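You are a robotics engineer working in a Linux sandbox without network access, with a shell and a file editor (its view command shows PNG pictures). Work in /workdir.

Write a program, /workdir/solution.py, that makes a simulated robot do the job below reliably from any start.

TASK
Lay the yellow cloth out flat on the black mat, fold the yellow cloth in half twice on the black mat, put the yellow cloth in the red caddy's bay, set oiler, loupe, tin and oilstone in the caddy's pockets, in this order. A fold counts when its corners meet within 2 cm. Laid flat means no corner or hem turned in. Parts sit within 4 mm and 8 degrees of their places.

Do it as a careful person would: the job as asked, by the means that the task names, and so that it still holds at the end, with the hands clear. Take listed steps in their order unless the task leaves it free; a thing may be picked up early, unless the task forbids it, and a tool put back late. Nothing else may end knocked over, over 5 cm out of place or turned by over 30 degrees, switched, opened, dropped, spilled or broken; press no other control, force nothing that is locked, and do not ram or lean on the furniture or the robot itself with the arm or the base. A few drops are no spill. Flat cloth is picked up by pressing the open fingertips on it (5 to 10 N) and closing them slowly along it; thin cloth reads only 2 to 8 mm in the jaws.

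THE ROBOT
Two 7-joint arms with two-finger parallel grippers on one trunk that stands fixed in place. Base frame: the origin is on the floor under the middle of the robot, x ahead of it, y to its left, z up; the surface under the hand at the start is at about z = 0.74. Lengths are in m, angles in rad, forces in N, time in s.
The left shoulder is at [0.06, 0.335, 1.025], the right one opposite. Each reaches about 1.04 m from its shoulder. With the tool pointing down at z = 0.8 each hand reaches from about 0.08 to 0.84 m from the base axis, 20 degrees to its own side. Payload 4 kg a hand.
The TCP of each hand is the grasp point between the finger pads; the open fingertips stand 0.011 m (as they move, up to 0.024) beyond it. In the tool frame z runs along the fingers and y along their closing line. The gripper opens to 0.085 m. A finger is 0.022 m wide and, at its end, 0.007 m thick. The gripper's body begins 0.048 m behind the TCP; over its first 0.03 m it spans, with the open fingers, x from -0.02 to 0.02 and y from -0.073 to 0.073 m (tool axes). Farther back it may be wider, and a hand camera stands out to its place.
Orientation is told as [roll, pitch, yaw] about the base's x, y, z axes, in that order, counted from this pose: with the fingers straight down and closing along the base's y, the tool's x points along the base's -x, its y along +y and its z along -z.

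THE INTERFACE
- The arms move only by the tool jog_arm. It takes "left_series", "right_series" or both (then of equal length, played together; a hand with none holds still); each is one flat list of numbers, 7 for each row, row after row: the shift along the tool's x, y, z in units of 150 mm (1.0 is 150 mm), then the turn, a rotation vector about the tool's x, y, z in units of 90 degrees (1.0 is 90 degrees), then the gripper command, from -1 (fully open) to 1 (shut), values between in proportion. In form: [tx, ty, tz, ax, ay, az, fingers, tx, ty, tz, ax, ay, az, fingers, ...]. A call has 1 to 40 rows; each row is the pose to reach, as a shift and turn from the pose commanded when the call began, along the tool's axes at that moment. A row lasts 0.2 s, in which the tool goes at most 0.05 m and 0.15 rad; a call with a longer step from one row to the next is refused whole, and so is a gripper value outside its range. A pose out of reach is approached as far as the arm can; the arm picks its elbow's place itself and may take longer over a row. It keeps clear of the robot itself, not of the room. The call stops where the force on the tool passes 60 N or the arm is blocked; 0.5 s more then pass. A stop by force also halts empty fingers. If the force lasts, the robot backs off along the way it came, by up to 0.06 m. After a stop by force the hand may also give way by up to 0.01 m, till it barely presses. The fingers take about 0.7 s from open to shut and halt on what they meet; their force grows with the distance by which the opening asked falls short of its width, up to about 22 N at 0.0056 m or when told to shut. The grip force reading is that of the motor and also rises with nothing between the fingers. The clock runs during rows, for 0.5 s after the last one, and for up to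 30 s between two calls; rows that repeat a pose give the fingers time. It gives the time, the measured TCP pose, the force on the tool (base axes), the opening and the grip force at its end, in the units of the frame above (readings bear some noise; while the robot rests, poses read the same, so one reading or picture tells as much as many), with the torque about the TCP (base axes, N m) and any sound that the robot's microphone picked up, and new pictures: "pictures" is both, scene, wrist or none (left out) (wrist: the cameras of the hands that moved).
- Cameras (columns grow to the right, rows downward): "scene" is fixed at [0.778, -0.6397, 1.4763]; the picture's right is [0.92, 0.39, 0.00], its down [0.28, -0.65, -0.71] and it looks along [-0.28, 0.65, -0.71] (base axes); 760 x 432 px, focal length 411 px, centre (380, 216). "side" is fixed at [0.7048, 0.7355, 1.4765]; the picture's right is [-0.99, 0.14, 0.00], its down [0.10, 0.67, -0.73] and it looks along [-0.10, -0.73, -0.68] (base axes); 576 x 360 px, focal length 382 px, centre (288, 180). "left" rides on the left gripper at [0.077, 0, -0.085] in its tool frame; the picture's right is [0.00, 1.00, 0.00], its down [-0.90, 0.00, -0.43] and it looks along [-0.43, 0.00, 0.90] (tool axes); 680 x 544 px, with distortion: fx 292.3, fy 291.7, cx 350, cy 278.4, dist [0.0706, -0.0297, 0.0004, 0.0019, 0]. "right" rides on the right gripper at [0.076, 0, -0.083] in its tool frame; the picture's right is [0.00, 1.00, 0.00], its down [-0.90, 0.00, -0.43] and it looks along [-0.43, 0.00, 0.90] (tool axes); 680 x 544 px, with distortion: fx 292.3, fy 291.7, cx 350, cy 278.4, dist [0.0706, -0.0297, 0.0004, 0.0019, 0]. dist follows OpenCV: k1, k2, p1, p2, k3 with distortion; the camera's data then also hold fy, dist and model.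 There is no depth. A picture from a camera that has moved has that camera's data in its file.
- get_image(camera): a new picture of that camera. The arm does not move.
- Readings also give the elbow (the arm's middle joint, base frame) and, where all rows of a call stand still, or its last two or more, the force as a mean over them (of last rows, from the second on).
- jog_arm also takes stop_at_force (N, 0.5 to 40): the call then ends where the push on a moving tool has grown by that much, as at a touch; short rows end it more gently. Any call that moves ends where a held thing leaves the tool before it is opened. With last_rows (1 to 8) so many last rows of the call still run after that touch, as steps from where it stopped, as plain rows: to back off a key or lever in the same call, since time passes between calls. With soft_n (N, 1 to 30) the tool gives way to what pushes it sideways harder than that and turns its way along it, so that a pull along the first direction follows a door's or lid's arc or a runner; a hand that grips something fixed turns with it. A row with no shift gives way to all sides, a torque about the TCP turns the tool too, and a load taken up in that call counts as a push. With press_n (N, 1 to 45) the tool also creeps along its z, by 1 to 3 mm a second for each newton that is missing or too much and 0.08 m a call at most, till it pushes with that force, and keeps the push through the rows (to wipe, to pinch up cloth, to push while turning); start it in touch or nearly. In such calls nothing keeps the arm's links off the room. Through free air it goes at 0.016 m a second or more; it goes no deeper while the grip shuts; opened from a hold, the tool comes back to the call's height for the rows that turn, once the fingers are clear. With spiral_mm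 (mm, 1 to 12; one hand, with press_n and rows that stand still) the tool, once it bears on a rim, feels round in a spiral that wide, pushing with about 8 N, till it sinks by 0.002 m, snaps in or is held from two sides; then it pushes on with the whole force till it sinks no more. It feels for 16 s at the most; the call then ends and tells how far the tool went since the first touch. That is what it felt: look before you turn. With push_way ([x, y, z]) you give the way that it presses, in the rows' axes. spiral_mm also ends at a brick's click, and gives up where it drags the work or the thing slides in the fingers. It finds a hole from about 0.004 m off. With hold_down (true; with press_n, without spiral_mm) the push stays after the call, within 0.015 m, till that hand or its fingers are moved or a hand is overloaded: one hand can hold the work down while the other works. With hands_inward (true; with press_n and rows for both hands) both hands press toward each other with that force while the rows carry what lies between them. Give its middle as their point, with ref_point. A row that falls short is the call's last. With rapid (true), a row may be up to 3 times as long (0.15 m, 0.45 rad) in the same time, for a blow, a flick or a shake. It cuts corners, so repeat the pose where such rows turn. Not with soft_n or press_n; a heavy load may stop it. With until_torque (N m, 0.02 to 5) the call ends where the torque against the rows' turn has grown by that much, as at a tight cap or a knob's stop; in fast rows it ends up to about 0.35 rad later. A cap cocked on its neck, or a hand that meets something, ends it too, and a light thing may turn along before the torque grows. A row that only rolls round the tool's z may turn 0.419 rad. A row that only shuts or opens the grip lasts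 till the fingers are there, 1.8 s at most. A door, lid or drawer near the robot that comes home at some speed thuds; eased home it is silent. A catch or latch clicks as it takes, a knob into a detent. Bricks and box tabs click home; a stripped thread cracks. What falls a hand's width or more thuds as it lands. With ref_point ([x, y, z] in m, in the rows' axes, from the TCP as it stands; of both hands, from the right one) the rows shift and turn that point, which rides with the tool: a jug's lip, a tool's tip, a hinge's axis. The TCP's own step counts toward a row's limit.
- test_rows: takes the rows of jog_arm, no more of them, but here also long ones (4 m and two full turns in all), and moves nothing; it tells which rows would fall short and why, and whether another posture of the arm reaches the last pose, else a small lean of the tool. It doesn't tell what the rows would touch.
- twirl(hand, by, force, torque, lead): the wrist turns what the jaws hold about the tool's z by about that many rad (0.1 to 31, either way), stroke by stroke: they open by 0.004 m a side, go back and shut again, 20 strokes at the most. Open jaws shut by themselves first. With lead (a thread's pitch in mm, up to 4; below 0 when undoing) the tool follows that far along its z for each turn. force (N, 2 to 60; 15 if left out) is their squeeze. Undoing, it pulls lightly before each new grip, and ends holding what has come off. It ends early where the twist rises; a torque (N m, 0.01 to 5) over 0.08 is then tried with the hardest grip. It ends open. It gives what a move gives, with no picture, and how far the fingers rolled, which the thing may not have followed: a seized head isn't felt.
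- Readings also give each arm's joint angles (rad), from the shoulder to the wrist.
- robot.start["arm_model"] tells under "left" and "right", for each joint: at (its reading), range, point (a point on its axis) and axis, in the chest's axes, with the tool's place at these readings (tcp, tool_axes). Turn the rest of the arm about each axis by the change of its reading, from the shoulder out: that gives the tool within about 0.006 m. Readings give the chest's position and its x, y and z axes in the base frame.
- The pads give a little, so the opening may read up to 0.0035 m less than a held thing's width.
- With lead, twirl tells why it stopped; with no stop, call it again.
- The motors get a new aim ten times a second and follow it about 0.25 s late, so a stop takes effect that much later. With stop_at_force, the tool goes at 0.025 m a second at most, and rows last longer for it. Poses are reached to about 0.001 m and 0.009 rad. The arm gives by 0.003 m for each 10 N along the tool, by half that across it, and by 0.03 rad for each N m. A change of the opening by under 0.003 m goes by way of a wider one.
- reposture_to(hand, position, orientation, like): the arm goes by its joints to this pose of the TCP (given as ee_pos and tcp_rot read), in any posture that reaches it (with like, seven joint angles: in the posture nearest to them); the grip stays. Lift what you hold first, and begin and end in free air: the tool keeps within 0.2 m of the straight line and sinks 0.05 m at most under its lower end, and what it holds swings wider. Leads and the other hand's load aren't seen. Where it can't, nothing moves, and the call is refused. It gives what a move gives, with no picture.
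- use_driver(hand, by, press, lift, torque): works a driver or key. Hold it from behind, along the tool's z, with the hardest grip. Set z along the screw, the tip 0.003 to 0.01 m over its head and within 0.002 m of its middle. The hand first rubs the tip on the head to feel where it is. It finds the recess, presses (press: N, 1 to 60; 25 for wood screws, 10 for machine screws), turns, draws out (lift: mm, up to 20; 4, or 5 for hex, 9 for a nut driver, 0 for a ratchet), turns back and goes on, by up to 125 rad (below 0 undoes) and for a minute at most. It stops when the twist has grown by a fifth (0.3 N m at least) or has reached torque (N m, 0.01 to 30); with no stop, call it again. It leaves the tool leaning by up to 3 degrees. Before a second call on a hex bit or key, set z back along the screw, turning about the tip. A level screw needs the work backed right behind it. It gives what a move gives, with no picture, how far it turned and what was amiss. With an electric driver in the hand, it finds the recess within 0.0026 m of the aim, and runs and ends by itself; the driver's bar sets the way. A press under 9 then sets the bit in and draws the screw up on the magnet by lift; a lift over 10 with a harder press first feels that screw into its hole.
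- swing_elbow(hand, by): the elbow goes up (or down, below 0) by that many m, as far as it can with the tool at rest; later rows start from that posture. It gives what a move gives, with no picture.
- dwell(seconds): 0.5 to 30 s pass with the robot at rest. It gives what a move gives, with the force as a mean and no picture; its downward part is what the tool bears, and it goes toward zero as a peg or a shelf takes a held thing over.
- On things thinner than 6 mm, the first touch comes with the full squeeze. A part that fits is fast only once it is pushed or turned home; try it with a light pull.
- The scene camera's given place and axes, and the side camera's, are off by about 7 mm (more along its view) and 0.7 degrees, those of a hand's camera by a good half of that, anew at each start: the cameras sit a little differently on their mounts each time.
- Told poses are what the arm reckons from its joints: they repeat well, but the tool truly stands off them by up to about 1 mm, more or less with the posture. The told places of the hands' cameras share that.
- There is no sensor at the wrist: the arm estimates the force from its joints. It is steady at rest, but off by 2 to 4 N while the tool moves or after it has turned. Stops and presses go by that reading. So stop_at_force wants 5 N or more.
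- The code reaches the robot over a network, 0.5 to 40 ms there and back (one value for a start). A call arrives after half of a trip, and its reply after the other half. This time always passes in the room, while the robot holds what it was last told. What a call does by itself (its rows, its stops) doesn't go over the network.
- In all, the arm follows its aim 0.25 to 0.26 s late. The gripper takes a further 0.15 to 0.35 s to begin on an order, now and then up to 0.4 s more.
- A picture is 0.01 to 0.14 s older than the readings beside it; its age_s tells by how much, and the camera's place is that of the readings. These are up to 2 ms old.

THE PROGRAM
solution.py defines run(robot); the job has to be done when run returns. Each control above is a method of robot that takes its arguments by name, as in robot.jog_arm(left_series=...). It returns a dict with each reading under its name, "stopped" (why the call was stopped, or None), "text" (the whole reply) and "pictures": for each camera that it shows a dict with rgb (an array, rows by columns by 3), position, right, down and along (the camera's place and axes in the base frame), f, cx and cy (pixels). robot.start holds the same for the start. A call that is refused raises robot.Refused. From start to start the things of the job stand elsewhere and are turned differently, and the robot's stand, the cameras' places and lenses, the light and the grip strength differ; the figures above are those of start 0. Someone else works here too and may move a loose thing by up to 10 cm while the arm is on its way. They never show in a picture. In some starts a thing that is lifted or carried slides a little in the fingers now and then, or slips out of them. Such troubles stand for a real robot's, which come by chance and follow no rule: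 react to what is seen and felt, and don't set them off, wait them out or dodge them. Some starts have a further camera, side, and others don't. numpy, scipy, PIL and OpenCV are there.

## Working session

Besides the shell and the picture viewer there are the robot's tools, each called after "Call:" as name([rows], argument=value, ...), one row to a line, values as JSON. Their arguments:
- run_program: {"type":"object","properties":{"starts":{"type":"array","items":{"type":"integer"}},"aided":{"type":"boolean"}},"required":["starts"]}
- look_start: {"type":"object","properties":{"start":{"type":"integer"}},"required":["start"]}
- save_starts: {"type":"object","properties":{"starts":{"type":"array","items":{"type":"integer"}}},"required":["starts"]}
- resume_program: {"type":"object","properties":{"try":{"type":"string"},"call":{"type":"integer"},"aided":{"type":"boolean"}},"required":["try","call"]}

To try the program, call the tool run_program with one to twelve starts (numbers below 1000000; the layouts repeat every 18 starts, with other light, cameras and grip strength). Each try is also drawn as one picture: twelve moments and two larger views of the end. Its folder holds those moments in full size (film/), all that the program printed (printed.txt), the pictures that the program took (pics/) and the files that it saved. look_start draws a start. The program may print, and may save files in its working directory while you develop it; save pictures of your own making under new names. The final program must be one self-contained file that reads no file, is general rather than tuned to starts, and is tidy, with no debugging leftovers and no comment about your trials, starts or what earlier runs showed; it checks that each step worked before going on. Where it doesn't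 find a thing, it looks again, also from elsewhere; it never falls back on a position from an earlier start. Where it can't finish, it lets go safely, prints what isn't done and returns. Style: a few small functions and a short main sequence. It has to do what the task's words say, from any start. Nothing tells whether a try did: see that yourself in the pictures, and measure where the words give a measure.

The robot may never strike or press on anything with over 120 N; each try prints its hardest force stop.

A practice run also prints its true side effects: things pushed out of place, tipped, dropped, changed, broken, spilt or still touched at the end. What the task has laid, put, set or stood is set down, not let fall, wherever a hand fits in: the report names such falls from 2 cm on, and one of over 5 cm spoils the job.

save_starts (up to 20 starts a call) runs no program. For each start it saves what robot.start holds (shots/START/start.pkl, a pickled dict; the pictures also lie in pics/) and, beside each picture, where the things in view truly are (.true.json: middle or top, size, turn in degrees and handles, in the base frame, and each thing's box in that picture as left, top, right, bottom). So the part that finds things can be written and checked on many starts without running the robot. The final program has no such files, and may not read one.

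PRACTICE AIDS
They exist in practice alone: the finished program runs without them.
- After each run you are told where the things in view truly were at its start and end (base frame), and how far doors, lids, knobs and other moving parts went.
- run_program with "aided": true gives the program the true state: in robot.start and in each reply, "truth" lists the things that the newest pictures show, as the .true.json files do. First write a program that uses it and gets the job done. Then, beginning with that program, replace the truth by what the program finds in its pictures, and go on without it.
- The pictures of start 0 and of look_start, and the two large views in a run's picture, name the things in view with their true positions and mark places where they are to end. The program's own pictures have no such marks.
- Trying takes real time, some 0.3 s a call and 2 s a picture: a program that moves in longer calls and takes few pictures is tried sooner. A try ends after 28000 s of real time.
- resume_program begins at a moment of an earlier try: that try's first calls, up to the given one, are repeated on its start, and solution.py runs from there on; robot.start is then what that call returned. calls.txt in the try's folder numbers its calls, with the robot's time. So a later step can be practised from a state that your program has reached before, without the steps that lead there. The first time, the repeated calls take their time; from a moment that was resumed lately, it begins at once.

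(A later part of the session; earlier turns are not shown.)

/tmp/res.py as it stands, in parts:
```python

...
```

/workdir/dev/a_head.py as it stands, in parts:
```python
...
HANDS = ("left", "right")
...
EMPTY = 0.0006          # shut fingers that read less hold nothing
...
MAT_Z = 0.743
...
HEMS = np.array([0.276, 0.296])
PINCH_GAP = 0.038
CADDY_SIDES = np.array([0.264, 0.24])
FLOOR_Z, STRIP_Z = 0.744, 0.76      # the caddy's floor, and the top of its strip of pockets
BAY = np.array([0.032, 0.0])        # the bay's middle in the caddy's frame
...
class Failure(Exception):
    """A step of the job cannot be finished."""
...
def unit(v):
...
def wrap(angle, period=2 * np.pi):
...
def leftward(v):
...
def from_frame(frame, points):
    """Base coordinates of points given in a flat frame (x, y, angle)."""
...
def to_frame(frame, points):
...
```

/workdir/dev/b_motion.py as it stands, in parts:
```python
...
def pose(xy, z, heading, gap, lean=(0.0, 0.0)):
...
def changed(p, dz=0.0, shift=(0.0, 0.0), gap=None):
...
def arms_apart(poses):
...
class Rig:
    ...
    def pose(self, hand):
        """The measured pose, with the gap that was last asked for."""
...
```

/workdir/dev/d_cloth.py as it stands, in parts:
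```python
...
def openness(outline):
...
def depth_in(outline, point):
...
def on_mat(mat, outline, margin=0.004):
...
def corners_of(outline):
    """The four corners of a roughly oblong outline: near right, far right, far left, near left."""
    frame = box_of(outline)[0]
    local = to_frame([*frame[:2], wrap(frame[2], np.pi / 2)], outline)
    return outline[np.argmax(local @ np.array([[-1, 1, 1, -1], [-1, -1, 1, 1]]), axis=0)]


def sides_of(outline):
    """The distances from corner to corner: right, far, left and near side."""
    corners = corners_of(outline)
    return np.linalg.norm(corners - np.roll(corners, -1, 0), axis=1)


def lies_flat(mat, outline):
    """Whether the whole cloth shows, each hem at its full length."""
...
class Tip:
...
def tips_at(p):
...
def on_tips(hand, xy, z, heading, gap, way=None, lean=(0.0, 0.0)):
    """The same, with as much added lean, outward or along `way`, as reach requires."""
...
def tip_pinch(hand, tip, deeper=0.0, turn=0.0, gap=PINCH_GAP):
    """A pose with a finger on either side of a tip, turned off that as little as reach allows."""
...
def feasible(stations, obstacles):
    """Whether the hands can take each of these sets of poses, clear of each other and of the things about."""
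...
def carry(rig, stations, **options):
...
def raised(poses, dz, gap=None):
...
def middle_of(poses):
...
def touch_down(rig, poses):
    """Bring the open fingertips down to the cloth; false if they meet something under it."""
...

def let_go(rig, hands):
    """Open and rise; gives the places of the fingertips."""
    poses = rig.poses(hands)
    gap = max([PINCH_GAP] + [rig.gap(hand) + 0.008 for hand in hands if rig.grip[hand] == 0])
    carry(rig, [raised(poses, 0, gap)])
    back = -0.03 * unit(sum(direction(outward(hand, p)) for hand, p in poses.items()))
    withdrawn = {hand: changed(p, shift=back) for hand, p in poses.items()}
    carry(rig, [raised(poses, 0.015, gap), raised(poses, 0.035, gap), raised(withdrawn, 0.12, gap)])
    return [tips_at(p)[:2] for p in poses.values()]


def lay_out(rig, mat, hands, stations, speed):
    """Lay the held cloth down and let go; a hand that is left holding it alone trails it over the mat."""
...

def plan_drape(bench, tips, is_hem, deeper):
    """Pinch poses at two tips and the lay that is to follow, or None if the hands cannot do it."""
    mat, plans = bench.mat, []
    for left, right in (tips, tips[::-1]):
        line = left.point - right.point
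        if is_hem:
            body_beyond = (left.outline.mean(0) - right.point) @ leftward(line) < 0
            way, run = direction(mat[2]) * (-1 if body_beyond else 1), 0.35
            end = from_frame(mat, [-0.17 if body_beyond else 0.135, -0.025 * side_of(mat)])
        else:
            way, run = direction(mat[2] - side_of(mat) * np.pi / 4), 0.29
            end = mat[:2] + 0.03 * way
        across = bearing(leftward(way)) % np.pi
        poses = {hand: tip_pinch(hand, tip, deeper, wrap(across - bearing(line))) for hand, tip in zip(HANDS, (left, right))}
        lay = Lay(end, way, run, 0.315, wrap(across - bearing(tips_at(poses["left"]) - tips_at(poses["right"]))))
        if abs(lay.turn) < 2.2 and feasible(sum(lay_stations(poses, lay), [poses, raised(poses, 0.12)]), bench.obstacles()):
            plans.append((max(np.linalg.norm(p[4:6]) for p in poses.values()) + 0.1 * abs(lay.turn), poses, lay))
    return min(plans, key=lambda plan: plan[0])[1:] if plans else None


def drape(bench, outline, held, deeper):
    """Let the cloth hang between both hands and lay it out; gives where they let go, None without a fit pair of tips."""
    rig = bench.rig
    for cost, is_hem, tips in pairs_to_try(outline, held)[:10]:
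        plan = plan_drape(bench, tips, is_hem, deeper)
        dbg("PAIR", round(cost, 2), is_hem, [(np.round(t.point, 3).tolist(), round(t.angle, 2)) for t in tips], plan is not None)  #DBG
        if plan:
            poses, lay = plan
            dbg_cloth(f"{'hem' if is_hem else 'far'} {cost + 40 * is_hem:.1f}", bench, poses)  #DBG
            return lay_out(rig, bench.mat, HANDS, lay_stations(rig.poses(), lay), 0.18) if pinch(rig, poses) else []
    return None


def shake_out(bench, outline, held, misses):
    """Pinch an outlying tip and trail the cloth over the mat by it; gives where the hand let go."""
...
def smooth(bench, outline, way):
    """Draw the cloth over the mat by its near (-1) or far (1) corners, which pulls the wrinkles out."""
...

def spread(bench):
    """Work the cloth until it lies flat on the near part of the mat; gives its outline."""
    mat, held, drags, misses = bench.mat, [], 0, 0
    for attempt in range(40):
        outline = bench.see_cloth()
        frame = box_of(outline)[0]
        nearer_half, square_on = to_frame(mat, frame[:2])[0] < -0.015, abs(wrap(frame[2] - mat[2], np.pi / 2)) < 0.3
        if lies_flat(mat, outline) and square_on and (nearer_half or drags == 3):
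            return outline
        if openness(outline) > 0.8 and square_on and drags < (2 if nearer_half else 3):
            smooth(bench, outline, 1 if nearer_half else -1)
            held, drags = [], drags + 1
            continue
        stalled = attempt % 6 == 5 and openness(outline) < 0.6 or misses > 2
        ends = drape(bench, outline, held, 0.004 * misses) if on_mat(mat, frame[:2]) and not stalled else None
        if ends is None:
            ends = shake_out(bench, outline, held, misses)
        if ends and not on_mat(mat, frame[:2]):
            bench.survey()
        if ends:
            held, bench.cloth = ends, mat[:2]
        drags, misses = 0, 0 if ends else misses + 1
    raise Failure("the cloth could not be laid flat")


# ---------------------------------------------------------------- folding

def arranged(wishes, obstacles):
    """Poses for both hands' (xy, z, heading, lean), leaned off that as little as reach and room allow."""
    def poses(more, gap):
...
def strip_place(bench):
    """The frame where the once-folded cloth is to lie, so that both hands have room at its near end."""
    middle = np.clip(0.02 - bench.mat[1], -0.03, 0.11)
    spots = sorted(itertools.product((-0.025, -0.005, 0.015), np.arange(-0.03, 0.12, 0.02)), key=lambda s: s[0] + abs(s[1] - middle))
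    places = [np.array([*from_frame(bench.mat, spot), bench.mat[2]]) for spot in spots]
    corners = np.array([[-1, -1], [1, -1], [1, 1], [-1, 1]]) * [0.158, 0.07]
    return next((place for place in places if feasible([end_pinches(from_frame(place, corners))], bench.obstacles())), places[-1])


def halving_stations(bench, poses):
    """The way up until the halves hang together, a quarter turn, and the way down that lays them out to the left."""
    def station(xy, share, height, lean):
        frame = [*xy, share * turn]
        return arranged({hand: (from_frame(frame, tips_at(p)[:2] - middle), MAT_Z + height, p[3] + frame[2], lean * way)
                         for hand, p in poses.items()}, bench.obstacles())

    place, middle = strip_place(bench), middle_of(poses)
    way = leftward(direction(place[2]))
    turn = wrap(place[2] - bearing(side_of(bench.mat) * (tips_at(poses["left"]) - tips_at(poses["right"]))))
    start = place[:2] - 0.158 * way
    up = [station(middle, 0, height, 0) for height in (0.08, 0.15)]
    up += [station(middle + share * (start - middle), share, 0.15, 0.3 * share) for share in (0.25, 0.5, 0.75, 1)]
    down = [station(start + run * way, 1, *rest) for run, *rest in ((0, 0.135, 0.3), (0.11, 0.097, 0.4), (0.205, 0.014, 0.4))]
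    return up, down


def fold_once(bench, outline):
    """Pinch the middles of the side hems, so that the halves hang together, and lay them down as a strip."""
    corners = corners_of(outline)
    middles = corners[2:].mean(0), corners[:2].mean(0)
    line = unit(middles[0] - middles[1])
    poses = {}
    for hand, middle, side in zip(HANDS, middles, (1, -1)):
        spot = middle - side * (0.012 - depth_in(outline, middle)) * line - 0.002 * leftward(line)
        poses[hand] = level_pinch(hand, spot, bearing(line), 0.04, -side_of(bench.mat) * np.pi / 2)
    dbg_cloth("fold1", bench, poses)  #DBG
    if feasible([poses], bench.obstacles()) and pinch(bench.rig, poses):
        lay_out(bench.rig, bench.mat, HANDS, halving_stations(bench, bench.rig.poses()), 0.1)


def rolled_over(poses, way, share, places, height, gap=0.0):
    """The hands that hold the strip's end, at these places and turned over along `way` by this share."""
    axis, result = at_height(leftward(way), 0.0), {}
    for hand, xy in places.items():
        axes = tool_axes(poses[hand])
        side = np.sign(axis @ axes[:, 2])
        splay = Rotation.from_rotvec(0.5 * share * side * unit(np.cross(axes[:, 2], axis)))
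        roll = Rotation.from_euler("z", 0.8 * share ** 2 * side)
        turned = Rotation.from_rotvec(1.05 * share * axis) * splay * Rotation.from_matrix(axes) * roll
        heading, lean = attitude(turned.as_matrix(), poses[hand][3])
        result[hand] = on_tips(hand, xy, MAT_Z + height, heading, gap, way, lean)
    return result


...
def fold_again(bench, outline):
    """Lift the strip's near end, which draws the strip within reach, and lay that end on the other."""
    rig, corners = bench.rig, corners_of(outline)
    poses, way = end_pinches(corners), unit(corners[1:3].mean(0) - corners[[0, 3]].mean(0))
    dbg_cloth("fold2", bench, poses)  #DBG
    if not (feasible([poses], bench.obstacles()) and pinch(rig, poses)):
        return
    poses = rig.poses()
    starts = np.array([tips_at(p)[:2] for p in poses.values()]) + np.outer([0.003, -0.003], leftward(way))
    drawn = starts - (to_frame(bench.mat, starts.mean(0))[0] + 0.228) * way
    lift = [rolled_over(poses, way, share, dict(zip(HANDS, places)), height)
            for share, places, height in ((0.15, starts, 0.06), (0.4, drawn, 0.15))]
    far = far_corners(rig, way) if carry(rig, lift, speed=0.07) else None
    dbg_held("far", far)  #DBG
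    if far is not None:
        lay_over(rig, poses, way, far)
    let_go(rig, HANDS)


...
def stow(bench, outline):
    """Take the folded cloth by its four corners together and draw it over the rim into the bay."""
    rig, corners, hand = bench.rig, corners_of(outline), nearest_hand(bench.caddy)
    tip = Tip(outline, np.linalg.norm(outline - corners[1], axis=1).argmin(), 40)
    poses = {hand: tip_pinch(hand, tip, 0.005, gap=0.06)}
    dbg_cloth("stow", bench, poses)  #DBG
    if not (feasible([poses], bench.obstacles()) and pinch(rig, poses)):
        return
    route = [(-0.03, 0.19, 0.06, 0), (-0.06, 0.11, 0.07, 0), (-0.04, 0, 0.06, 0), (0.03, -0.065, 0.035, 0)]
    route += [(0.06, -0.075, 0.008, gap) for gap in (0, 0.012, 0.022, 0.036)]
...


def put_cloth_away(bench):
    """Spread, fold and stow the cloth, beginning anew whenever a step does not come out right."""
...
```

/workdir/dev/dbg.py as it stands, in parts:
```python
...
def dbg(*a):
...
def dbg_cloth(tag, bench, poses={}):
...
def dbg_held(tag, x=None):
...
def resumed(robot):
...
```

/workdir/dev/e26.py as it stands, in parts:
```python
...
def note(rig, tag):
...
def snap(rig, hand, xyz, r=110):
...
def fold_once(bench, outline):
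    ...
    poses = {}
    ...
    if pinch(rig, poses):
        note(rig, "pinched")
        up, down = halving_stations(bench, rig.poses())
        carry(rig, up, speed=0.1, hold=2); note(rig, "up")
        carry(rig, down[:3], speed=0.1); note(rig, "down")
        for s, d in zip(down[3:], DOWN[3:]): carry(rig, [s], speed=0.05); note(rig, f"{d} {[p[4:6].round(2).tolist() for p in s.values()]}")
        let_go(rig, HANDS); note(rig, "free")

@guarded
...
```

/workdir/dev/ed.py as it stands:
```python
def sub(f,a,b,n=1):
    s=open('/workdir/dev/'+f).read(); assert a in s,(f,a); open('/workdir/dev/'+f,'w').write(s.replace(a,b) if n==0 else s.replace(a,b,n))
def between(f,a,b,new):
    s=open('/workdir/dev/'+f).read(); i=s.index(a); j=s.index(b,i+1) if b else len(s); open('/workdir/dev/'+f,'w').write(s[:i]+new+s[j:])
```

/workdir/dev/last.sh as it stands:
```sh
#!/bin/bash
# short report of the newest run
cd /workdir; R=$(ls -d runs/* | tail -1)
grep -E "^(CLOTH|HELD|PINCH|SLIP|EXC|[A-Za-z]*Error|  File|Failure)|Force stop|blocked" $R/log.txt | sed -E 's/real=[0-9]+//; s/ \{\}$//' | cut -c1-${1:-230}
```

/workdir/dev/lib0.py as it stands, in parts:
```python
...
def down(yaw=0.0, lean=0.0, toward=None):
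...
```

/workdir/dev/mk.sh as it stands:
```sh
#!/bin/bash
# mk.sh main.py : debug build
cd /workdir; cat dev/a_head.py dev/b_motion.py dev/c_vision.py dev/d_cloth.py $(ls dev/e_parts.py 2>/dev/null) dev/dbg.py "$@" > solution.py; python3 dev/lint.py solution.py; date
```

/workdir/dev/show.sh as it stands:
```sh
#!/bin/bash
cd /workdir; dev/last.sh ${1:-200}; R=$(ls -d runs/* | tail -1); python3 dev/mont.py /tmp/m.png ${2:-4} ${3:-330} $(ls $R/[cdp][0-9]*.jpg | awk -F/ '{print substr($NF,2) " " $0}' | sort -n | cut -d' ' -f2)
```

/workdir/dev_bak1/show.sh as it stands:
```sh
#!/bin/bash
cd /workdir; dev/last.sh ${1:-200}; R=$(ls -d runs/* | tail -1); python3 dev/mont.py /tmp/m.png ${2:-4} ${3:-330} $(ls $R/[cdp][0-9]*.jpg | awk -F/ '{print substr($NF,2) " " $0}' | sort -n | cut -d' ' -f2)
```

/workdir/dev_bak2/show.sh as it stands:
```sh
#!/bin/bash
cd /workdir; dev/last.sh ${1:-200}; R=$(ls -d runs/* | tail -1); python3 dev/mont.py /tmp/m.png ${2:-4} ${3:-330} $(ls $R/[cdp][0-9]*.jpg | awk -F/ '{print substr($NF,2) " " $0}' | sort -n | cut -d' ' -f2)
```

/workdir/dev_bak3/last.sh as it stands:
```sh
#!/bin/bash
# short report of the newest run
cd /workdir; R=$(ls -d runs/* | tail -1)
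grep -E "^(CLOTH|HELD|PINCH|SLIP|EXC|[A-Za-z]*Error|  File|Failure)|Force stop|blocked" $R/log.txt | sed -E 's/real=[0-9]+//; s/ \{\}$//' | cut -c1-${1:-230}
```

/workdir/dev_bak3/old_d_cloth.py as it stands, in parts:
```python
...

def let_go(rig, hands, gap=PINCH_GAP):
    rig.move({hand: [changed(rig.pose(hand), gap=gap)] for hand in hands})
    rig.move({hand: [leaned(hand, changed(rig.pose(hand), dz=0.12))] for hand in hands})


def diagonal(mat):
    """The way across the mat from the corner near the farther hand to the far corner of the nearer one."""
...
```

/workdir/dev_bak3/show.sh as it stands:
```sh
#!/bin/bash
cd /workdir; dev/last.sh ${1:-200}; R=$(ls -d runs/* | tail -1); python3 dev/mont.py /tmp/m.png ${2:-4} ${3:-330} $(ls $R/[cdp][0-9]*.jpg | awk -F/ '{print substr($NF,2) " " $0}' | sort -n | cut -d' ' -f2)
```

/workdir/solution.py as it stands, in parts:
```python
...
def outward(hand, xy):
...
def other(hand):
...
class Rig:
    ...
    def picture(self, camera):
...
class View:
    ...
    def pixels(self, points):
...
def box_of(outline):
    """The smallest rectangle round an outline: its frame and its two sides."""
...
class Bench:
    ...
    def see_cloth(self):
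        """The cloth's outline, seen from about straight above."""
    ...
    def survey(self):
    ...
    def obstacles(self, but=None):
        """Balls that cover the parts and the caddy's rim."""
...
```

Call:
resume_program(try="049_start15", call=81, aided=true)

```text
start 15: the program ran to its end; ended at 211 s after 19 calls; force stops 0; side effects: wiper is still touched; picture: runs/054_start15/film.png
truly, at the start (base frame, m): yellow cloth middle [0.35, -0.057, 0.756], its own corners [[0.268, -0.088, 0.741], [0.335, -0.007, 0.741], [0.388, -0.027, 0.777], [0.31, -0.157, 0.742]], 25% lying open; black mat top [0.67, 0.195, 0.743], turned -90.0 degrees; red caddy's bay top [0.732, -0.16, 0.744], turned -90.0 degrees; black loupe middle [0.272, -0.116, 0.76], turned 148.0 degrees; small oiler middle [0.511, -0.274, 0.799], turned -48.0 degrees; marking blue tin middle [0.49, -0.125, 0.756], turned -164.0 degrees; orange oilstone middle [0.419, -0.019, 0.752], turned -60.0 degrees; red caddy middle [0.7, -0.16, 0.755], turned -90.0 degrees; blue lead middle [0.562, -0.425, 0.746]; blue plug middle [0.682, -0.383, 0.751], turned -90.0 degrees; blue plug middle [0.682, -0.467, 0.751], turned -90.0 degrees
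truly, at the end (base frame, m): yellow cloth middle [0.647, 0.172, 0.747], its own corners [[0.791, 0.115, 0.744], [0.525, 0.119, 0.752], [0.511, 0.091, 0.746], [0.767, 0.121, 0.765]], 50% lying open; black mat top [0.67, 0.195, 0.743], turned -90.0 degrees; red caddy's bay top [0.732, -0.16, 0.744], turned -90.0 degrees; black loupe middle [0.271, -0.116, 0.76], turned 148.0 degrees; small oiler middle [0.511, -0.274, 0.799], turned -48.0 degrees; marking blue tin middle [0.49, -0.125, 0.756], turned -164.0 degrees; orange oilstone middle [0.419, -0.019, 0.752], turned -60.0 degrees; red caddy middle [0.7, -0.16, 0.755], turned -90.0 degrees
```

```bash
cd /workdir; dev/show.sh 220 3 400
```

```text
CLOTH fold1 [[0.484, 0.302, 0.744], [0.491, 0.029, 0.744], [0.787, 0.033, 0.744], [0.768, 0.292, 0.763]] 1.0 0.763 hems [0.273, 0.296, 0.26, 0.284] spread 0.405 #83
HELD pinched [[636, 296, 16], [638, 43, 13]] [[504, 306, 1], [510, 33, 1], [770, 36, 1], [739, 295, 20]]
HELD up [[771, 28, 154], [519, 28, 152]] [[788, 19, 27], [519, 35, 24], [508, 16, 19], [765, -5, 44]]
HELD down [[772, 203, 18], [519, 203, 17]] [[787, 90, 1], [524, 104, 11], [509, 76, 9], [769, 100, 22]]
HELD (0.185, 0.002, 0.4) [[0.11, 0.33], [0.02, 0.45]] [[772, 213, 8], [520, 213, 9]] [[787, 100, 1], [524, 111, 10], [509, 83, 5], [769, 108, 22]]
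HELD (0.195, 0.002, 0.0) [[0.07, -0.08], [0.03, 0.11]] [[771, 224, 2], [519, 222, 3]] [[791, 114, 1], [524, 119, 8], [511, 91, 3], [769, 121, 22]]
HELD (0.195, 0.01, -0.35) [[0.05, -0.36], [0.17, -0.09]] [[771, 222, 11], [518, 222, 9]] [[791, 115, 1], [525, 119, 9], [512, 90, 3], [768, 122, 22]]
EXC Traceback (most recent call last):
  File "solution.py", line 1370, in run
  File "solution.py", line 1436, in run
  File "solution.py", line 1431, in fold_once
  File "solution.py", line 740, in let_go
  File "solution.py", line 665, in carry
  File "solution.py", line 247, in move
```

View /tmp/m.png

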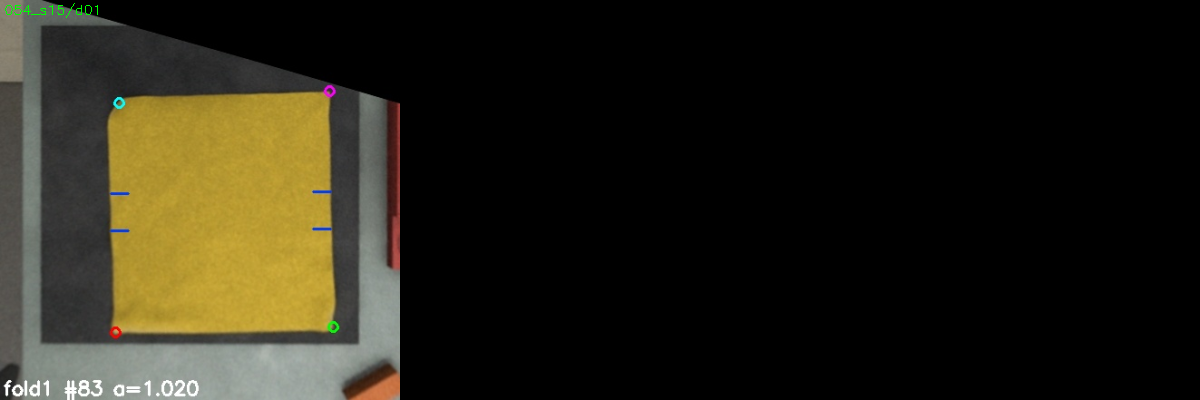

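```bash
cd /workdir; python3 - <<'E'
exec(open('dev/ed.py').read())
between('d_cloth.py','    back = -0.03 * unit(sum','    return [tips_at(p)[:2] for p in poses.values()]','''    top = raised(poses, 0.12)
    if len(top) == 2 and arms_apart(top) < 0.005:
        top = arranged({hand: (tips_at(p), tips_at(p)[2], p[3], poses[hand][4:6]) for hand, p in top.items()}, np.zeros((0, 4)))
    carry(rig, [raised(poses, 0.015, gap), raised(poses, 0.035, gap), raised(top, 0, gap)])
''')
sub('e26.py','''        let_go(rig, HANDS); note(rig, "free")
''','''        snap(rig, "left", tips_at(rig.pose("left")))
        P = rig.poses()
        for dy, dz, g in RELEASE:
            carry(rig, [{h: changed(p, dz, [0, dy], g) for h, p in P.items()}], speed=0.04); note(rig, f"rel {dy} {dz} {g}")
            snap(rig, "left", tips_at(rig.pose("left")))
        let_go(rig, HANDS); note(rig, "free")
''')
sub('e26.py','''note(rig, "pinched")''','''note(rig, "pinched"); snap(rig, "left", tips_at(rig.pose("left")))''')
sub('e26.py','''note(rig, "up")''','''note(rig, "up"); snap(rig, "left", tips_at(rig.pose("left")))''')
E
python3 dev/res.py 049_start15 81 "SHIFT=-0.002; GAP=0.04; TRUE_MIDDLE=True; DOWN=((0, 0.135, 0.3), (0.09, 0.097, 0.4), (0.185, 0.008, 0.4)); RELEASE=((0.005,0,0.014),(0.045,0,0.014))"; dev/mk.sh /tmp/res.py dev/e26.py
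```

```text
unused: ['put_cloth_away', 'set_part', 'dbg_bench']
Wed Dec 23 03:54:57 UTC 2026
```

Call:
resume_program(try="049_start15", call=81, aided=true)

```text
start 15: the program ran to its end; ended at 225 s after 29 calls; force stops 0; side effects: none; picture: runs/055_start15/film.png
truly, at the start (base frame, m): yellow cloth middle [0.35, -0.057, 0.756], its own corners [[0.268, -0.088, 0.741], [0.335, -0.007, 0.741], [0.388, -0.027, 0.777], [0.31, -0.157, 0.742]], 25% lying open; black mat top [0.67, 0.195, 0.743], turned -90.0 degrees; red caddy's bay top [0.732, -0.16, 0.744], turned -90.0 degrees; black loupe middle [0.272, -0.116, 0.76], turned 148.0 degrees; small oiler middle [0.511, -0.274, 0.799], turned -48.0 degrees; marking blue tin middle [0.49, -0.125, 0.756], turned -164.0 degrees; orange oilstone middle [0.419, -0.019, 0.752], turned -60.0 degrees; red caddy middle [0.7, -0.16, 0.755], turned -90.0 degrees; blue lead middle [0.562, -0.425, 0.746]; blue plug middle [0.682, -0.383, 0.751], turned -90.0 degrees; blue plug middle [0.682, -0.467, 0.751], turned -90.0 degrees
truly, at the end (base frame, m): yellow cloth middle [0.645, 0.168, 0.746], its own corners [[0.786, 0.102, 0.744], [0.521, 0.115, 0.753], [0.504, 0.1, 0.751], [0.762, 0.107, 0.765]], 51% lying open; black mat top [0.67, 0.195, 0.743], turned -90.0 degrees; red caddy's bay top [0.732, -0.16, 0.744], turned -90.0 degrees; black loupe middle [0.271, -0.116, 0.76], turned 148.0 degrees; small oiler middle [0.511, -0.274, 0.799], turned -48.0 degrees; marking blue tin middle [0.49, -0.125, 0.756], turned -164.0 degrees; orange oilstone middle [0.419, -0.019, 0.752], turned -60.0 degrees; red caddy middle [0.7, -0.16, 0.755], turned -90.0 degrees; blue lead middle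 [0.562, -0.425, 0.746]; blue plug middle [0.682, -0.383, 0.751], turned -90.0 degrees; blue plug middle [0.682, -0.467, 0.751], turned -90.0 degrees
```

```bash
cd /workdir; dev/show.sh 220 4 330
```

```text
CLOTH fold1 [[0.484, 0.302, 0.744], [0.491, 0.029, 0.744], [0.787, 0.033, 0.744], [0.768, 0.292, 0.763]] 1.0 0.763 hems [0.273, 0.296, 0.26, 0.284] spread 0.405 #83
HELD pinched [[636, 296, 17], [639, 43, 17]] [[505, 305, 1], [509, 32, 1], [771, 31, 1], [755, 291, 20]]
HELD up [[772, 27, 154], [519, 28, 152]] [[789, 28, 27], [519, 33, 23], [507, 20, 18], [765, 7, 33]]
HELD down [[772, 214, 12], [519, 213, 10]] [[787, 100, 2], [521, 108, 15], [507, 84, 15], [765, 97, 21]]
HELD rel 0.005 0 0.014 [[772, 219, 12], [519, 217, 11]] [[786, 102, 2], [520, 111, 14], [507, 87, 13], [765, 98, 21]]
HELD rel 0.045 0 0.014 [[771, 260, 12], [519, 258, 10]] [[786, 102, 1], [521, 115, 9], [504, 101, 8], [762, 108, 22]]
HELD free [[771, 259, 135], [520, 257, 135]] [[786, 102, 1], [521, 115, 10], [504, 100, 8], [762, 107, 22]]
CLOTH end [[0.786, 0.102, 0.744], [0.521, 0.115, 0.753], [0.504, 0.1, 0.751], [0.762, 0.107, 0.765]] 0.51 0.765 hems [0.265, 0.023, 0.258, 0.025] spread 0.282 #108
```

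View /tmp/m.png

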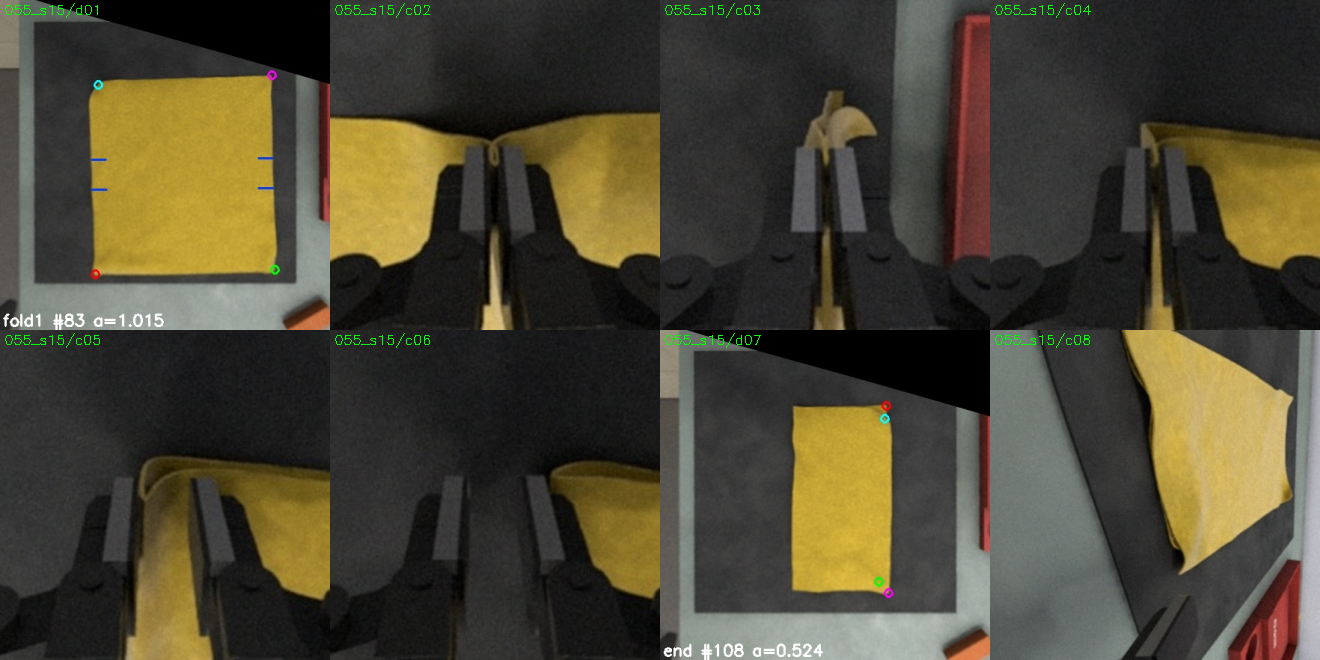

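```bash
cd /workdir; for r in 043_start1 044_start1 045_start1 046_start1 049_start1 049_start2 049_start3 052_start1; do echo $r $(grep -E "^CLOTH (fold2|stow|half|quarter)|press_n|^  #" runs/$r/log.txt | tail -45 | sed -E 's/^CLOTH (\w+).*/[\1]/; s/.*press_n.*stopped.*//; s/^ *#[0-9]+ t=\S+ real=\S+ +(\{.press_n)?[^|]*/\1/; s/\| ([lr]) \[[^]]*\] gap=0\.(....?)[^|]*/\1\2/g' | grep -E "\[|[lr]00|[lr]01[0-4]" | tr '\n' ' '); grep "^CLOTH" runs/$r/log.txt | tail -2 | cut -c1-200; done
```

```text
043_start1 {'press_nl0035r0031 l0035r0027 l002 r0027 l002 r0027
044_start1 {'press_nl0043r0031 l0023r0027 l0023r0027 l0023r0027 l0023r0027 {'press_nl002 r0023 l002 r0023 l002 r0023 l002 r0023 {'press_nr0023 r0023 r0023 r0023 r0023
045_start1 {'press_nl0023r002 l0023r002 l0023r002 l0023r002 l0023r002 l0023r002
046_start1 {'press_nl0027r002 l0027r002 l0027r0016 l0023r002 l0023r002 l0023r002 l0023r002 {'press_nr0031 r0027 r0027 r0027 r0027
049_start1 {'press_nl0023r0023 l0023r0023 l0023r0023 l0023r0023 [fold2] {'press_nl0023r0023 l0023r0023 l0023r0027 l0023r0023 l002 r002 l002 r002 [stow] {'press_nr0043 r0027
CLOTH stow [[0.627, 0.064, 0.745], [0.482, 0.205, 0.744], [0.626, 0.048, 0.751], [0.624, 0.056, 0.745]] 0.29 0.769 hems [0.202, 0.213, 0.008, 0.009] spread 0.213 #117
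CLOTH bad [[0.796, -0.327, 0.757], [0.631, -0.222, 0.777], [0.801, -0.341, 0.766], [0.796, -0.332, 0.749]] 0.25 0.777 hems [0.196, 0.208, 0.01, 0.005] spread 0.208 #128
049_start2 {'press_nl0024r0024 l0024r0024 l002 r002 l002 r002 [fold2] {'press_nl0016r002 l0016r002 l0016r002 l0016r0016 l0016r0016 l0016r0016 l0016r0016 [stow] {'press_nr0032 r0032
CLOTH stow [[0.64, 0.053, 0.744], [0.643, 0.059, 0.745], [0.634, 0.062, 0.754], [0.642, 0.051, 0.771]] 0.27 0.776 hems [0.007, 0.009, 0.014, 0.003] spread 0.014 #141
CLOTH bad [[0.796, -0.29, 0.749], [0.67, -0.082, 0.776], [0.785, -0.291, 0.768], [0.793, -0.305, 0.774]] 0.26 0.791 hems [0.243, 0.239, 0.016, 0.015] spread 0.255 #151
049_start3 {'press_nl0024r0024 l0024r0024 l0024r0024 l0024r0024 [fold2] {'press_nl002 r0016 l002 r0016 l002 r0016 l002 r0016 l002 r0016 [stow] {'press_nr002 r002
CLOTH stow [[0.703, 0.024, 0.756], [0.562, 0.177, 0.775], [0.695, 0.03, 0.745], [0.682, 0.018, 0.749]] 0.28 0.778 hems [0.208, 0.198, 0.018, 0.022] spread 0.208 #181
CLOTH bad [[0.827, -0.346, 0.754], [0.764, -0.177, 0.77], [0.775, -0.139, 0.754], [0.818, -0.334, 0.745]] 0.3 0.805 hems [0.18, 0.04, 0.2, 0.015] spread 0.213 #192
052_start1 [fold2] {'press_nl0016r0027 l0016r0027 l0016r0031 l0016r0027 l0016r0027 l0016r0027
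CLOTH fold2 [[0.778, 0.053, 0.745], [0.503, 0.064, 0.746], [0.502, 0.053, 0.744], [0.777, 0.046, 0.745]] 0.51 0.76 hems [0.275, 0.011, 0.275, 0.007] spread 0.276 #96
CLOTH end [[0.608, 0.049, 0.744], [0.585, 0.023, 0.751], [0.626, 0.021, 0.744], [0.6, 0.038, 0.744]] 0.29 0.773 hems [0.035, 0.041, 0.031, 0.014] spread 0.041 #122
```

```bash
cd /workdir; python3 - <<'E'
exec(open('dev/ed.py').read())
between('d_cloth.py','def spread(bench):','# ---------------------------------------------------------------- folding','''def stroke_out(bench, outline):
    """Stroke the corner that is most turned in outward, while the other hand holds the hem down."""
    frame, sides = box_of(outline)
    ideal = corners_of(from_frame(frame, SQUARE * sides / 2))
    lack, index = max((-depth_in(outline, corner), index) for index, corner in enumerate(ideal))
    hand, corner = HANDS[index < 2], ideal[index]
    along, inward = unit(ideal[3 - index] - corner), unit(ideal[index ^ 1] - corner)
    spots = {hand: corner + (1.4 * lack + 0.035) * along + max(1.4 * lack - 0.008, 0.012) * inward,
             other(hand): ideal[3 - index] - 0.04 * along + 0.025 * inward}
    poses = {hand: on_tips(hand, spot, MAT_Z, outward(hand, spot), 0.0) for hand, spot in spots.items()}
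    end = on_tips(hand, corner + 0.005 * (inward - along), MAT_Z + 0.003, poses[hand][3], 0.0)
    dbg_cloth("stroke", bench, poses)  #DBG
    if feasible([poses, {**poses, hand: end}], bench.obstacles()):
        if touch_down(bench.rig, poses):
            pressed = raised(poses, -0.001)
            carry(bench.rig, [{**pressed, hand: p} for p in (changed(poses[hand], 0.003), end)], speed=0.03)
        let_go(bench.rig, HANDS, 0.0)


def spread(bench):
    """Work the cloth until it lies flat on the near part of the mat; gives its outline."""
    mat, held, touches, misses, rounds = bench.mat, [], 0, 0, 0
    for attempt in range(60):
        outline = bench.see_cloth()
        frame = box_of(outline)[0]
        nearer_half, square_on = to_frame(mat, frame[:2])[0] < -0.015, abs(wrap(frame[2] - mat[2], np.pi / 2)) < 0.3
        if lies_flat(mat, outline) and square_on and (nearer_half or touches > 2):
            return outline
        touches += 1
        if openness(outline) > 0.72 and square_on and touches <= (2 if nearer_half else 3):
            smooth(bench, outline, 1 if nearer_half else -1)
            held = []
        elif openness(outline) > 0.95 and square_on and touches <= 5:
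            stroke_out(bench, outline)
        else:
            rounds += touches > 2
            stalled = attempt % 6 == 5 and openness(outline) < 0.6 or misses > 2
            ends = drape(bench, outline, held, 0.004 * misses, rounds % 2) if on_mat(mat, frame[:2]) and not stalled else None
            if ends is None:
                ends = shake_out(bench, outline, held, misses)
            if ends and not on_mat(mat, frame[:2]):
                bench.survey()
            if ends:
                held, bench.cloth = ends, mat[:2]
            touches, misses = 0, 0 if ends else misses + 1
    raise Failure("the cloth could not be laid flat")


''')
sub('d_cloth.py','def plan_drape(bench, tips, is_hem, deeper):','def plan_drape(bench, tips, is_hem, deeper, flip):')
sub('d_cloth.py','''            body_beyond = (left.outline.mean(0) - right.point) @ leftward(line) < 0
''','''            body_beyond = ((left.outline.mean(0) - right.point) @ leftward(line) < 0) != flip
''')
sub('d_cloth.py','def drape(bench, outline, held, deeper):','def drape(bench, outline, held, deeper, flip):')
sub('d_cloth.py','plan_drape(bench, tips, is_hem, deeper)\n','plan_drape(bench, tips, is_hem, deeper, flip and openness(outline) > 0.72)\n')
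between('d_cloth.py','def let_go(rig, hands):','    top = raised','''def let_go(rig, hands, gap=PINCH_GAP):
    """Open and rise; gives the places of the fingertips."""
    poses = rig.poses(hands)
    gap = max([gap] + [rig.gap(hand) + 0.008 for hand in hands if rig.grip[hand] == 0 and rig.gap(hand) > EMPTY])
    carry(rig, [raised(poses, 0, gap)])
''')
sub('d_cloth.py','local @ np.array([[-1, 1, 1, -1], [-1, -1, 1, 1]])','local @ SQUARE.T')
sub('d_cloth.py','np.array([[-1, -1], [1, -1], [1, 1], [-1, 1]]) * [0.158','SQUARE * [0.158')
sub('a_head.py','PINCH_GAP = 0.038\n','PINCH_GAP = 0.038\nSQUARE = np.array([[-1, -1], [1, -1], [1, 1], [-1, 1]])\n')
sub('d_cloth.py','(0.11, 0.097, 0.4), (0.205, 0.014, 0.4)','(0.11, 0.097, 0.4), (0.2, 0.008, 0.4)')
sub('d_cloth.py','''        lay_out(bench.rig, bench.mat, HANDS, halving_stations(bench, bench.rig.poses()), 0.1)
''','''        up, down = halving_stations(bench, bench.rig.poses())
        if carry(bench.rig, up, speed=0.1, hold=2) and carry(bench.rig, down, speed=0.1):
            way = unit(middle_of(down[-1]) - middle_of(down[0]))
            dbg_note(bench.rig, "laid")  #DBG
            carry(bench.rig, [{hand: changed(p, 0, run * way, 0.014) for hand, p in down[-1].items()}
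                              for run in (0.001, 0.002, 0.003, 0.004, 0.045)], speed=0.04)
        let_go(bench.rig, HANDS, 0.014)
''')
sub('d_cloth.py','tip_pinch(hand, tip, 0.005, gap=0.06)','tip_pinch(hand, tip, 0.016, gap=0.05)')
sub('d_cloth.py','''        for hand, xy in places.items():
            carry(rig, [rolled_over(poses, way, 1, {hand: xy}, 0.04, gap) for gap in (0, 0, 0, 0.008, 0.018, 0.035)], speed=0.04)
''','''        for hand, xy in places.items():
            dbg_note(rig, "before " + hand)  #DBG
            carry(rig, [rolled_over(poses, way, 1, {hand: xy}, 0.04, gap) for gap in (0, 0, 0, 0.008, 0.018, 0.035)], speed=0.04)
        dbg_note(rig, "opened")  #DBG
''')
sub('d_cloth.py','''    poses = rig.poses()
    starts =''','''    poses = rig.poses()
    dbg_note(rig, "pinched")  #DBG
    starts =''')
open('dev/dbg.py','a').write('''
def dbg_note(rig, tag):
    rig.picture("scene"); dbg_held(tag, [tips_at(p) - [0, 0, MAT_Z] for p in rig.poses().values()])

def dbg_snap(rig, hand, xyz, r=110):
    v = rig.picture(hand); u = np.clip(v.pixels(np.array(xyz)).astype(int), r, [680 - r, 544 - r]); _N[1] += 1
    cv2.imwrite(f"c{_N[1]:02d}.jpg", v.rgb[u[1] - r:u[1] + r, u[0] - r:u[0] + r, ::-1].clip(0, 255).astype(np.uint8), [1, 95])
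''')
E
cat > dev/e27.py <<'E'

@guarded
def run(robot):
    put_cloth_away(resumed(robot))
E
python3 dev/res.py 049_start15 81 "CAP=400"; dev/mk.sh /tmp/res.py dev/e27.py; sed -i 's/mat, held, touches, misses, rounds = bench.mat, \[\], 0, 0, 0/mat, held, touches, misses, rounds = bench.mat, [], 2, 0, 0/' solution.py
```

```text
unused: ['set_part', 'dbg_bench', 'dbg_snap', 'CAP']
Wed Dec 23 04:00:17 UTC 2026
```

Call:
resume_program(try="049_start15", call=81, aided=true)

```text
start 15: the program ran to its end; ended at 261 s after 33 calls; force stops 0; side effects: none; picture: runs/056_start15/film.png
truly, at the start (base frame, m): yellow cloth middle [0.35, -0.057, 0.756], its own corners [[0.268, -0.088, 0.741], [0.335, -0.007, 0.741], [0.388, -0.027, 0.777], [0.31, -0.157, 0.742]], 25% lying open; black mat top [0.67, 0.195, 0.743], turned -90.0 degrees; red caddy's bay top [0.732, -0.16, 0.744], turned -90.0 degrees; black loupe middle [0.272, -0.116, 0.76], turned 148.0 degrees; small oiler middle [0.511, -0.274, 0.799], turned -48.0 degrees; marking blue tin middle [0.49, -0.125, 0.756], turned -164.0 degrees; orange oilstone middle [0.419, -0.019, 0.752], turned -60.0 degrees; red caddy middle [0.7, -0.16, 0.755], turned -90.0 degrees; blue lead middle [0.562, -0.425, 0.746]; blue plug middle [0.682, -0.383, 0.751], turned -90.0 degrees; blue plug middle [0.682, -0.467, 0.751], turned -90.0 degrees
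truly, at the end (base frame, m): yellow cloth middle [0.64, 0.178, 0.746], its own corners [[0.777, 0.105, 0.745], [0.518, 0.13, 0.749], [0.499, 0.117, 0.745], [0.767, 0.11, 0.762]], 50% lying open; black mat top [0.67, 0.195, 0.743], turned -90.0 degrees; red caddy's bay top [0.732, -0.16, 0.744], turned -90.0 degrees; black loupe middle [0.271, -0.116, 0.76], turned 148.0 degrees; small oiler middle [0.511, -0.274, 0.799], turned -48.0 degrees; marking blue tin middle [0.49, -0.125, 0.756], turned -164.0 degrees; orange oilstone middle [0.419, -0.019, 0.752], turned -60.0 degrees; red caddy middle [0.7, -0.16, 0.755], turned -90.0 degrees; blue lead middle [0.562, -0.425, 0.746]; blue plug middle [0.682, -0.383, 0.751], turned -90.0 degrees; blue plug middle [0.682, -0.467, 0.751], turned -90.0 degrees
truly, parts that move: door lever turns from 0 (shut) to 40 (open) degrees: -0 at the start, -0 to -0 on the way, -0 at the end
```

```bash
cd /workdir; dev/show.sh 220 4 300
```

```text
CLOTH stroke [[0.484, 0.302, 0.744], [0.491, 0.029, 0.744], [0.787, 0.033, 0.744], [0.768, 0.292, 0.763]] 1.0 0.763 hems [0.273, 0.296, 0.26, 0.284] spread 0.405 #83
CLOTH fold1 [[0.484, 0.302, 0.744], [0.491, 0.029, 0.744], [0.787, 0.033, 0.744], [0.774, 0.301, 0.761]] 1.0 0.761 hems [0.273, 0.296, 0.268, 0.29] spread 0.405 #91
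HELD laid [[772, 228, 12], [518, 228, 11]] [[779, 102, 1], [515, 124, 15], [502, 100, 15], [770, 100, 18]]
CLOTH fold2 [[0.779, 0.103, 0.745], [0.518, 0.13, 0.749], [0.499, 0.112, 0.75], [0.769, 0.108, 0.763]] 0.51 0.763 hems [0.262, 0.026, 0.27, 0.011] spread 0.28 #104
PINCH FAILED
CLOTH bad [[0.777, 0.105, 0.745], [0.518, 0.13, 0.749], [0.499, 0.117, 0.745], [0.767, 0.11, 0.762]] 0.5 0.762 hems [0.26, 0.023, 0.268, 0.011] spread 0.278 #114
EXC Traceback (most recent call last):
  File "solution.py", line 1404, in run
  File "solution.py", line 1436, in run
  File "solution.py", line 1083, in put_cloth_away
```

View /tmp/m.png

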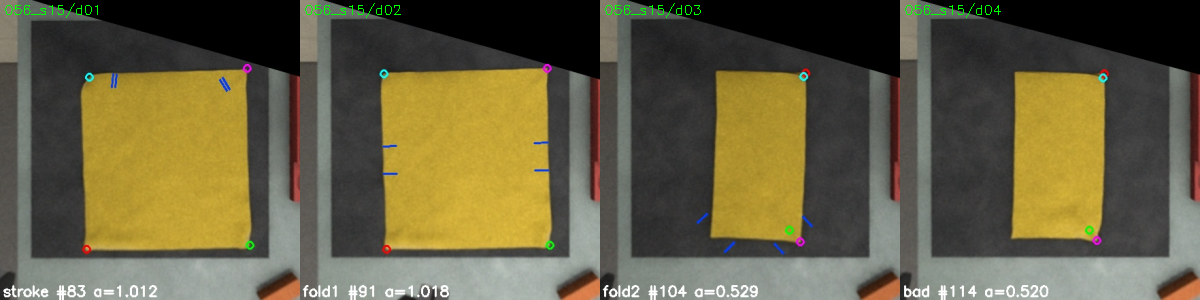

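```bash
cd /workdir; grep -B4 "PINCH FAILED" runs/056_start15/log.txt | cut -c1-300; python3 - <<'E'
exec(open('dev/ed.py').read())
between('d_cloth.py','def stroke_out(bench, outline):','def spread(bench):','''def full_corners(outline):
    """Where the corners would be if none were turned in, and how far each is."""
    frame, sides = box_of(outline)
    corners = corners_of(from_frame(frame, SQUARE * sides / 2))
    return corners, np.array([-depth_in(outline, corner) for corner in corners])


def iron(bench, outline, way):
    """Stroke the near (-1) or far (1) corners outward and press them flat; each hand in turn holds the hem down."""
    corners, lacks = full_corners(outline)
    starts, ends = {}, {}
    for hand, index in zip(HANDS, (3, 0) if way < 0 else (2, 1)):
        edges = np.array([unit(corners[k] - corners[index]) for k in (3 - index, index ^ 1)])
        inside = 1.4 * lacks[index]
        spots = corners[index] + np.array([[inside + 0.04, max(inside - 0.008, 0.014)], [0.009, 0.013]]) @ edges
        starts[hand], ends[hand] = (on_tips(hand, spot, MAT_Z, outward(hand, spot), 0.0) for spot in spots)
    dbg_cloth(f"iron {way}", bench, starts)  #DBG
    if feasible([starts, ends], bench.obstacles()):
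        if touch_down(bench.rig, starts):
            stations = [raised(starts, -0.001)]
            for hand in HANDS:
                stroke = changed(starts[hand], 0.003), changed(ends[hand], 0.003), changed(ends[hand], -0.001)
                stations += [{**stations[-1], hand: p} for p in stroke]
            carry(bench.rig, stations[1:], speed=0.03, hold=1)
        let_go(bench.rig, HANDS, 0.0)


''')
sub('d_cloth.py','''            stroke_out(bench, outline)
''','''            iron(bench, outline, SQUARE[full_corners(outline)[1].argmax(), 0])
''')
sub('d_cloth.py','''    corners = corners_of(outline)
    middles = corners[2:]''','''    iron(bench, outline, -1)
    outline = bench.see_cloth()
    corners = full_corners(outline)[0]
    middles = corners[2:]''')
sub('d_cloth.py',''' * line - 0.002 * leftward(line)''',''' * line''')
E
python3 dev/res.py 049_start15 81 "CAP=400"; dev/mk.sh /tmp/res.py dev/e27.py; sed -i 's/mat, held, touches, misses, rounds = bench.mat, \[\], 0, 0, 0/mat, held, touches, misses, rounds = bench.mat, [], 2, 0, 0/' solution.py
```

```text
  #107 t=244.0 real=147 {'stop_at_force': 10} | l [0.502, 0.262, 0.771, -0.817, 0.475, -0.514] gap=0.0599 F=[0.1, 1.0, 1.0] | r [0.499, 0.115, 0.771, 0.754, 0.512, 0.484] gap=0.0599 F=[-0.8, 1.8, 0.6]
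  #108 t=247.2 real=153 {'press_n': 9, 'push_way': [-0.6457507881277034, -0.0015335529448709533, 0.7635467031215676]} | l [0.5, 0.262, 0.767, -0.822, 0.477, -0.519] gap=0.0433 F=[0.5, 0.9, -0.7] | r [0.499, 0.115, 0.767, 0.765, 0.511, 0.49] gap=0.0444 F=[-0.7, 0.0, 1.2] stopped in row 7 (left hand):
  #109 t=250.3 real=163 {'press_n': 9, 'push_way': [-0.6491762685844419, -0.0015232225178030319, 0.7606364782864032]} | l [0.499, 0.262, 0.768, -0.816, 0.48, -0.513] gap=0.0237 F=[-0.2, 1.6, 0.1] | r [0.498, 0.115, 0.768, 0.756, 0.517, 0.49] gap=0.0229 F=[0.9, -0.7, 1.1] stopped in row 9 (left hand)
  #110 t=254.8 real=181 {'press_n': 9, 'push_way': [-0.6499365821004818, -5.849464823211675e-06, 0.7599884467630593]} | l [0.5, 0.263, 0.768, -0.819, 0.483, -0.514] gap=0.0015 F=[-3.7, -1.8, 9.5] | r [0.498, 0.115, 0.768, 0.756, 0.515, 0.485] gap=0.0 F=[0.3, -0.8, 9.0]
PINCH FAILED
unused: ['set_part', 'dbg_bench', 'dbg_snap', 'CAP']
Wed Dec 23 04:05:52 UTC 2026
```

Call:
resume_program(try="049_start15", call=81, aided=true)

```text
start 15: the program ran to its end; ended at 278 s after 40 calls; force stops 0; side effects: none; picture: runs/057_start15/film.png
truly, at the start (base frame, m): yellow cloth middle [0.35, -0.057, 0.756], its own corners [[0.268, -0.088, 0.741], [0.335, -0.007, 0.741], [0.388, -0.027, 0.777], [0.31, -0.157, 0.742]], 25% lying open; black mat top [0.67, 0.195, 0.743], turned -90.0 degrees; red caddy's bay top [0.732, -0.16, 0.744], turned -90.0 degrees; black loupe middle [0.272, -0.116, 0.76], turned 148.0 degrees; small oiler middle [0.511, -0.274, 0.799], turned -48.0 degrees; marking blue tin middle [0.49, -0.125, 0.756], turned -164.0 degrees; orange oilstone middle [0.419, -0.019, 0.752], turned -60.0 degrees; red caddy middle [0.7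, -0.16, 0.755], turned -90.0 degrees; blue lead middle [0.562, -0.425, 0.746]; blue plug middle [0.682, -0.383, 0.751], turned -90.0 degrees; blue plug middle [0.682, -0.467, 0.751], turned -90.0 degrees
truly, at the end (base frame, m): yellow cloth middle [0.641, 0.177, 0.746], its own corners [[0.778, 0.104, 0.744], [0.504, 0.116, 0.747], [0.501, 0.111, 0.747], [0.767, 0.107, 0.76]], 50% lying open; black mat top [0.67, 0.195, 0.743], turned -90.0 degrees; red caddy's bay top [0.732, -0.16, 0.744], turned -90.0 degrees; black loupe middle [0.271, -0.116, 0.76], turned 148.0 degrees; small oiler middle [0.511, -0.274, 0.799], turned -48.0 degrees; marking blue tin middle [0.49, -0.125, 0.756], turned -164.0 degrees; orange oilstone middle [0.419, -0.019, 0.752], turned -60.0 degrees; red caddy middle [0.7, -0.16, 0.755], turned -90.0 degrees; blue lead middle [0.562, -0.425, 0.746]; blue plug middle [0.682, -0.383, 0.751], turned -90.0 degrees; blue plug middle [0.682, -0.467, 0.751], turned -90.0 degrees
truly, parts that move: door lever turns from 0 (shut) to 40 (open) degrees: -0 at the start, -0 to -0 on the way, -0 at the end
```

```bash
cd /workdir; dev/show.sh 220 4 300
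```

```text
CLOTH iron 1 [[0.484, 0.302, 0.744], [0.491, 0.029, 0.744], [0.787, 0.033, 0.744], [0.768, 0.292, 0.763]] 1.0 0.763 hems [0.273, 0.296, 0.26, 0.284] spread 0.405 #83
CLOTH iron -1 [[0.484, 0.302, 0.744], [0.491, 0.029, 0.744], [0.787, 0.033, 0.744], [0.775, 0.303, 0.758]] 1.0 0.758 hems [0.273, 0.296, 0.27, 0.291] spread 0.405 #91
CLOTH fold1 [[0.482, 0.302, 0.744], [0.492, 0.025, 0.744], [0.787, 0.033, 0.744], [0.775, 0.303, 0.758]] 1.0 0.758 hems [0.277, 0.295, 0.27, 0.293] spread 0.407 #99
HELD laid [[772, 228, 12], [518, 228, 11]] [[782, 105, 1], [504, 117, 6], [501, 101, 2], [771, 100, 17]]
CLOTH fold2 [[0.782, 0.105, 0.744], [0.503, 0.117, 0.748], [0.501, 0.111, 0.749], [0.771, 0.109, 0.761]] 0.5 0.761 hems [0.279, 0.006, 0.27, 0.012] spread 0.281 #112
PINCH FAILED
CLOTH bad [[0.778, 0.104, 0.744], [0.504, 0.116, 0.747], [0.501, 0.111, 0.747], [0.767, 0.107, 0.76]] 0.5 0.76 hems [0.274, 0.006, 0.266, 0.011] spread 0.277 #121
EXC Traceback (most recent call last):
  File "solution.py", line 1414, in run
  File "solution.py", line 1446, in run
  File "solution.py", line 1093, in put_cloth_away
```

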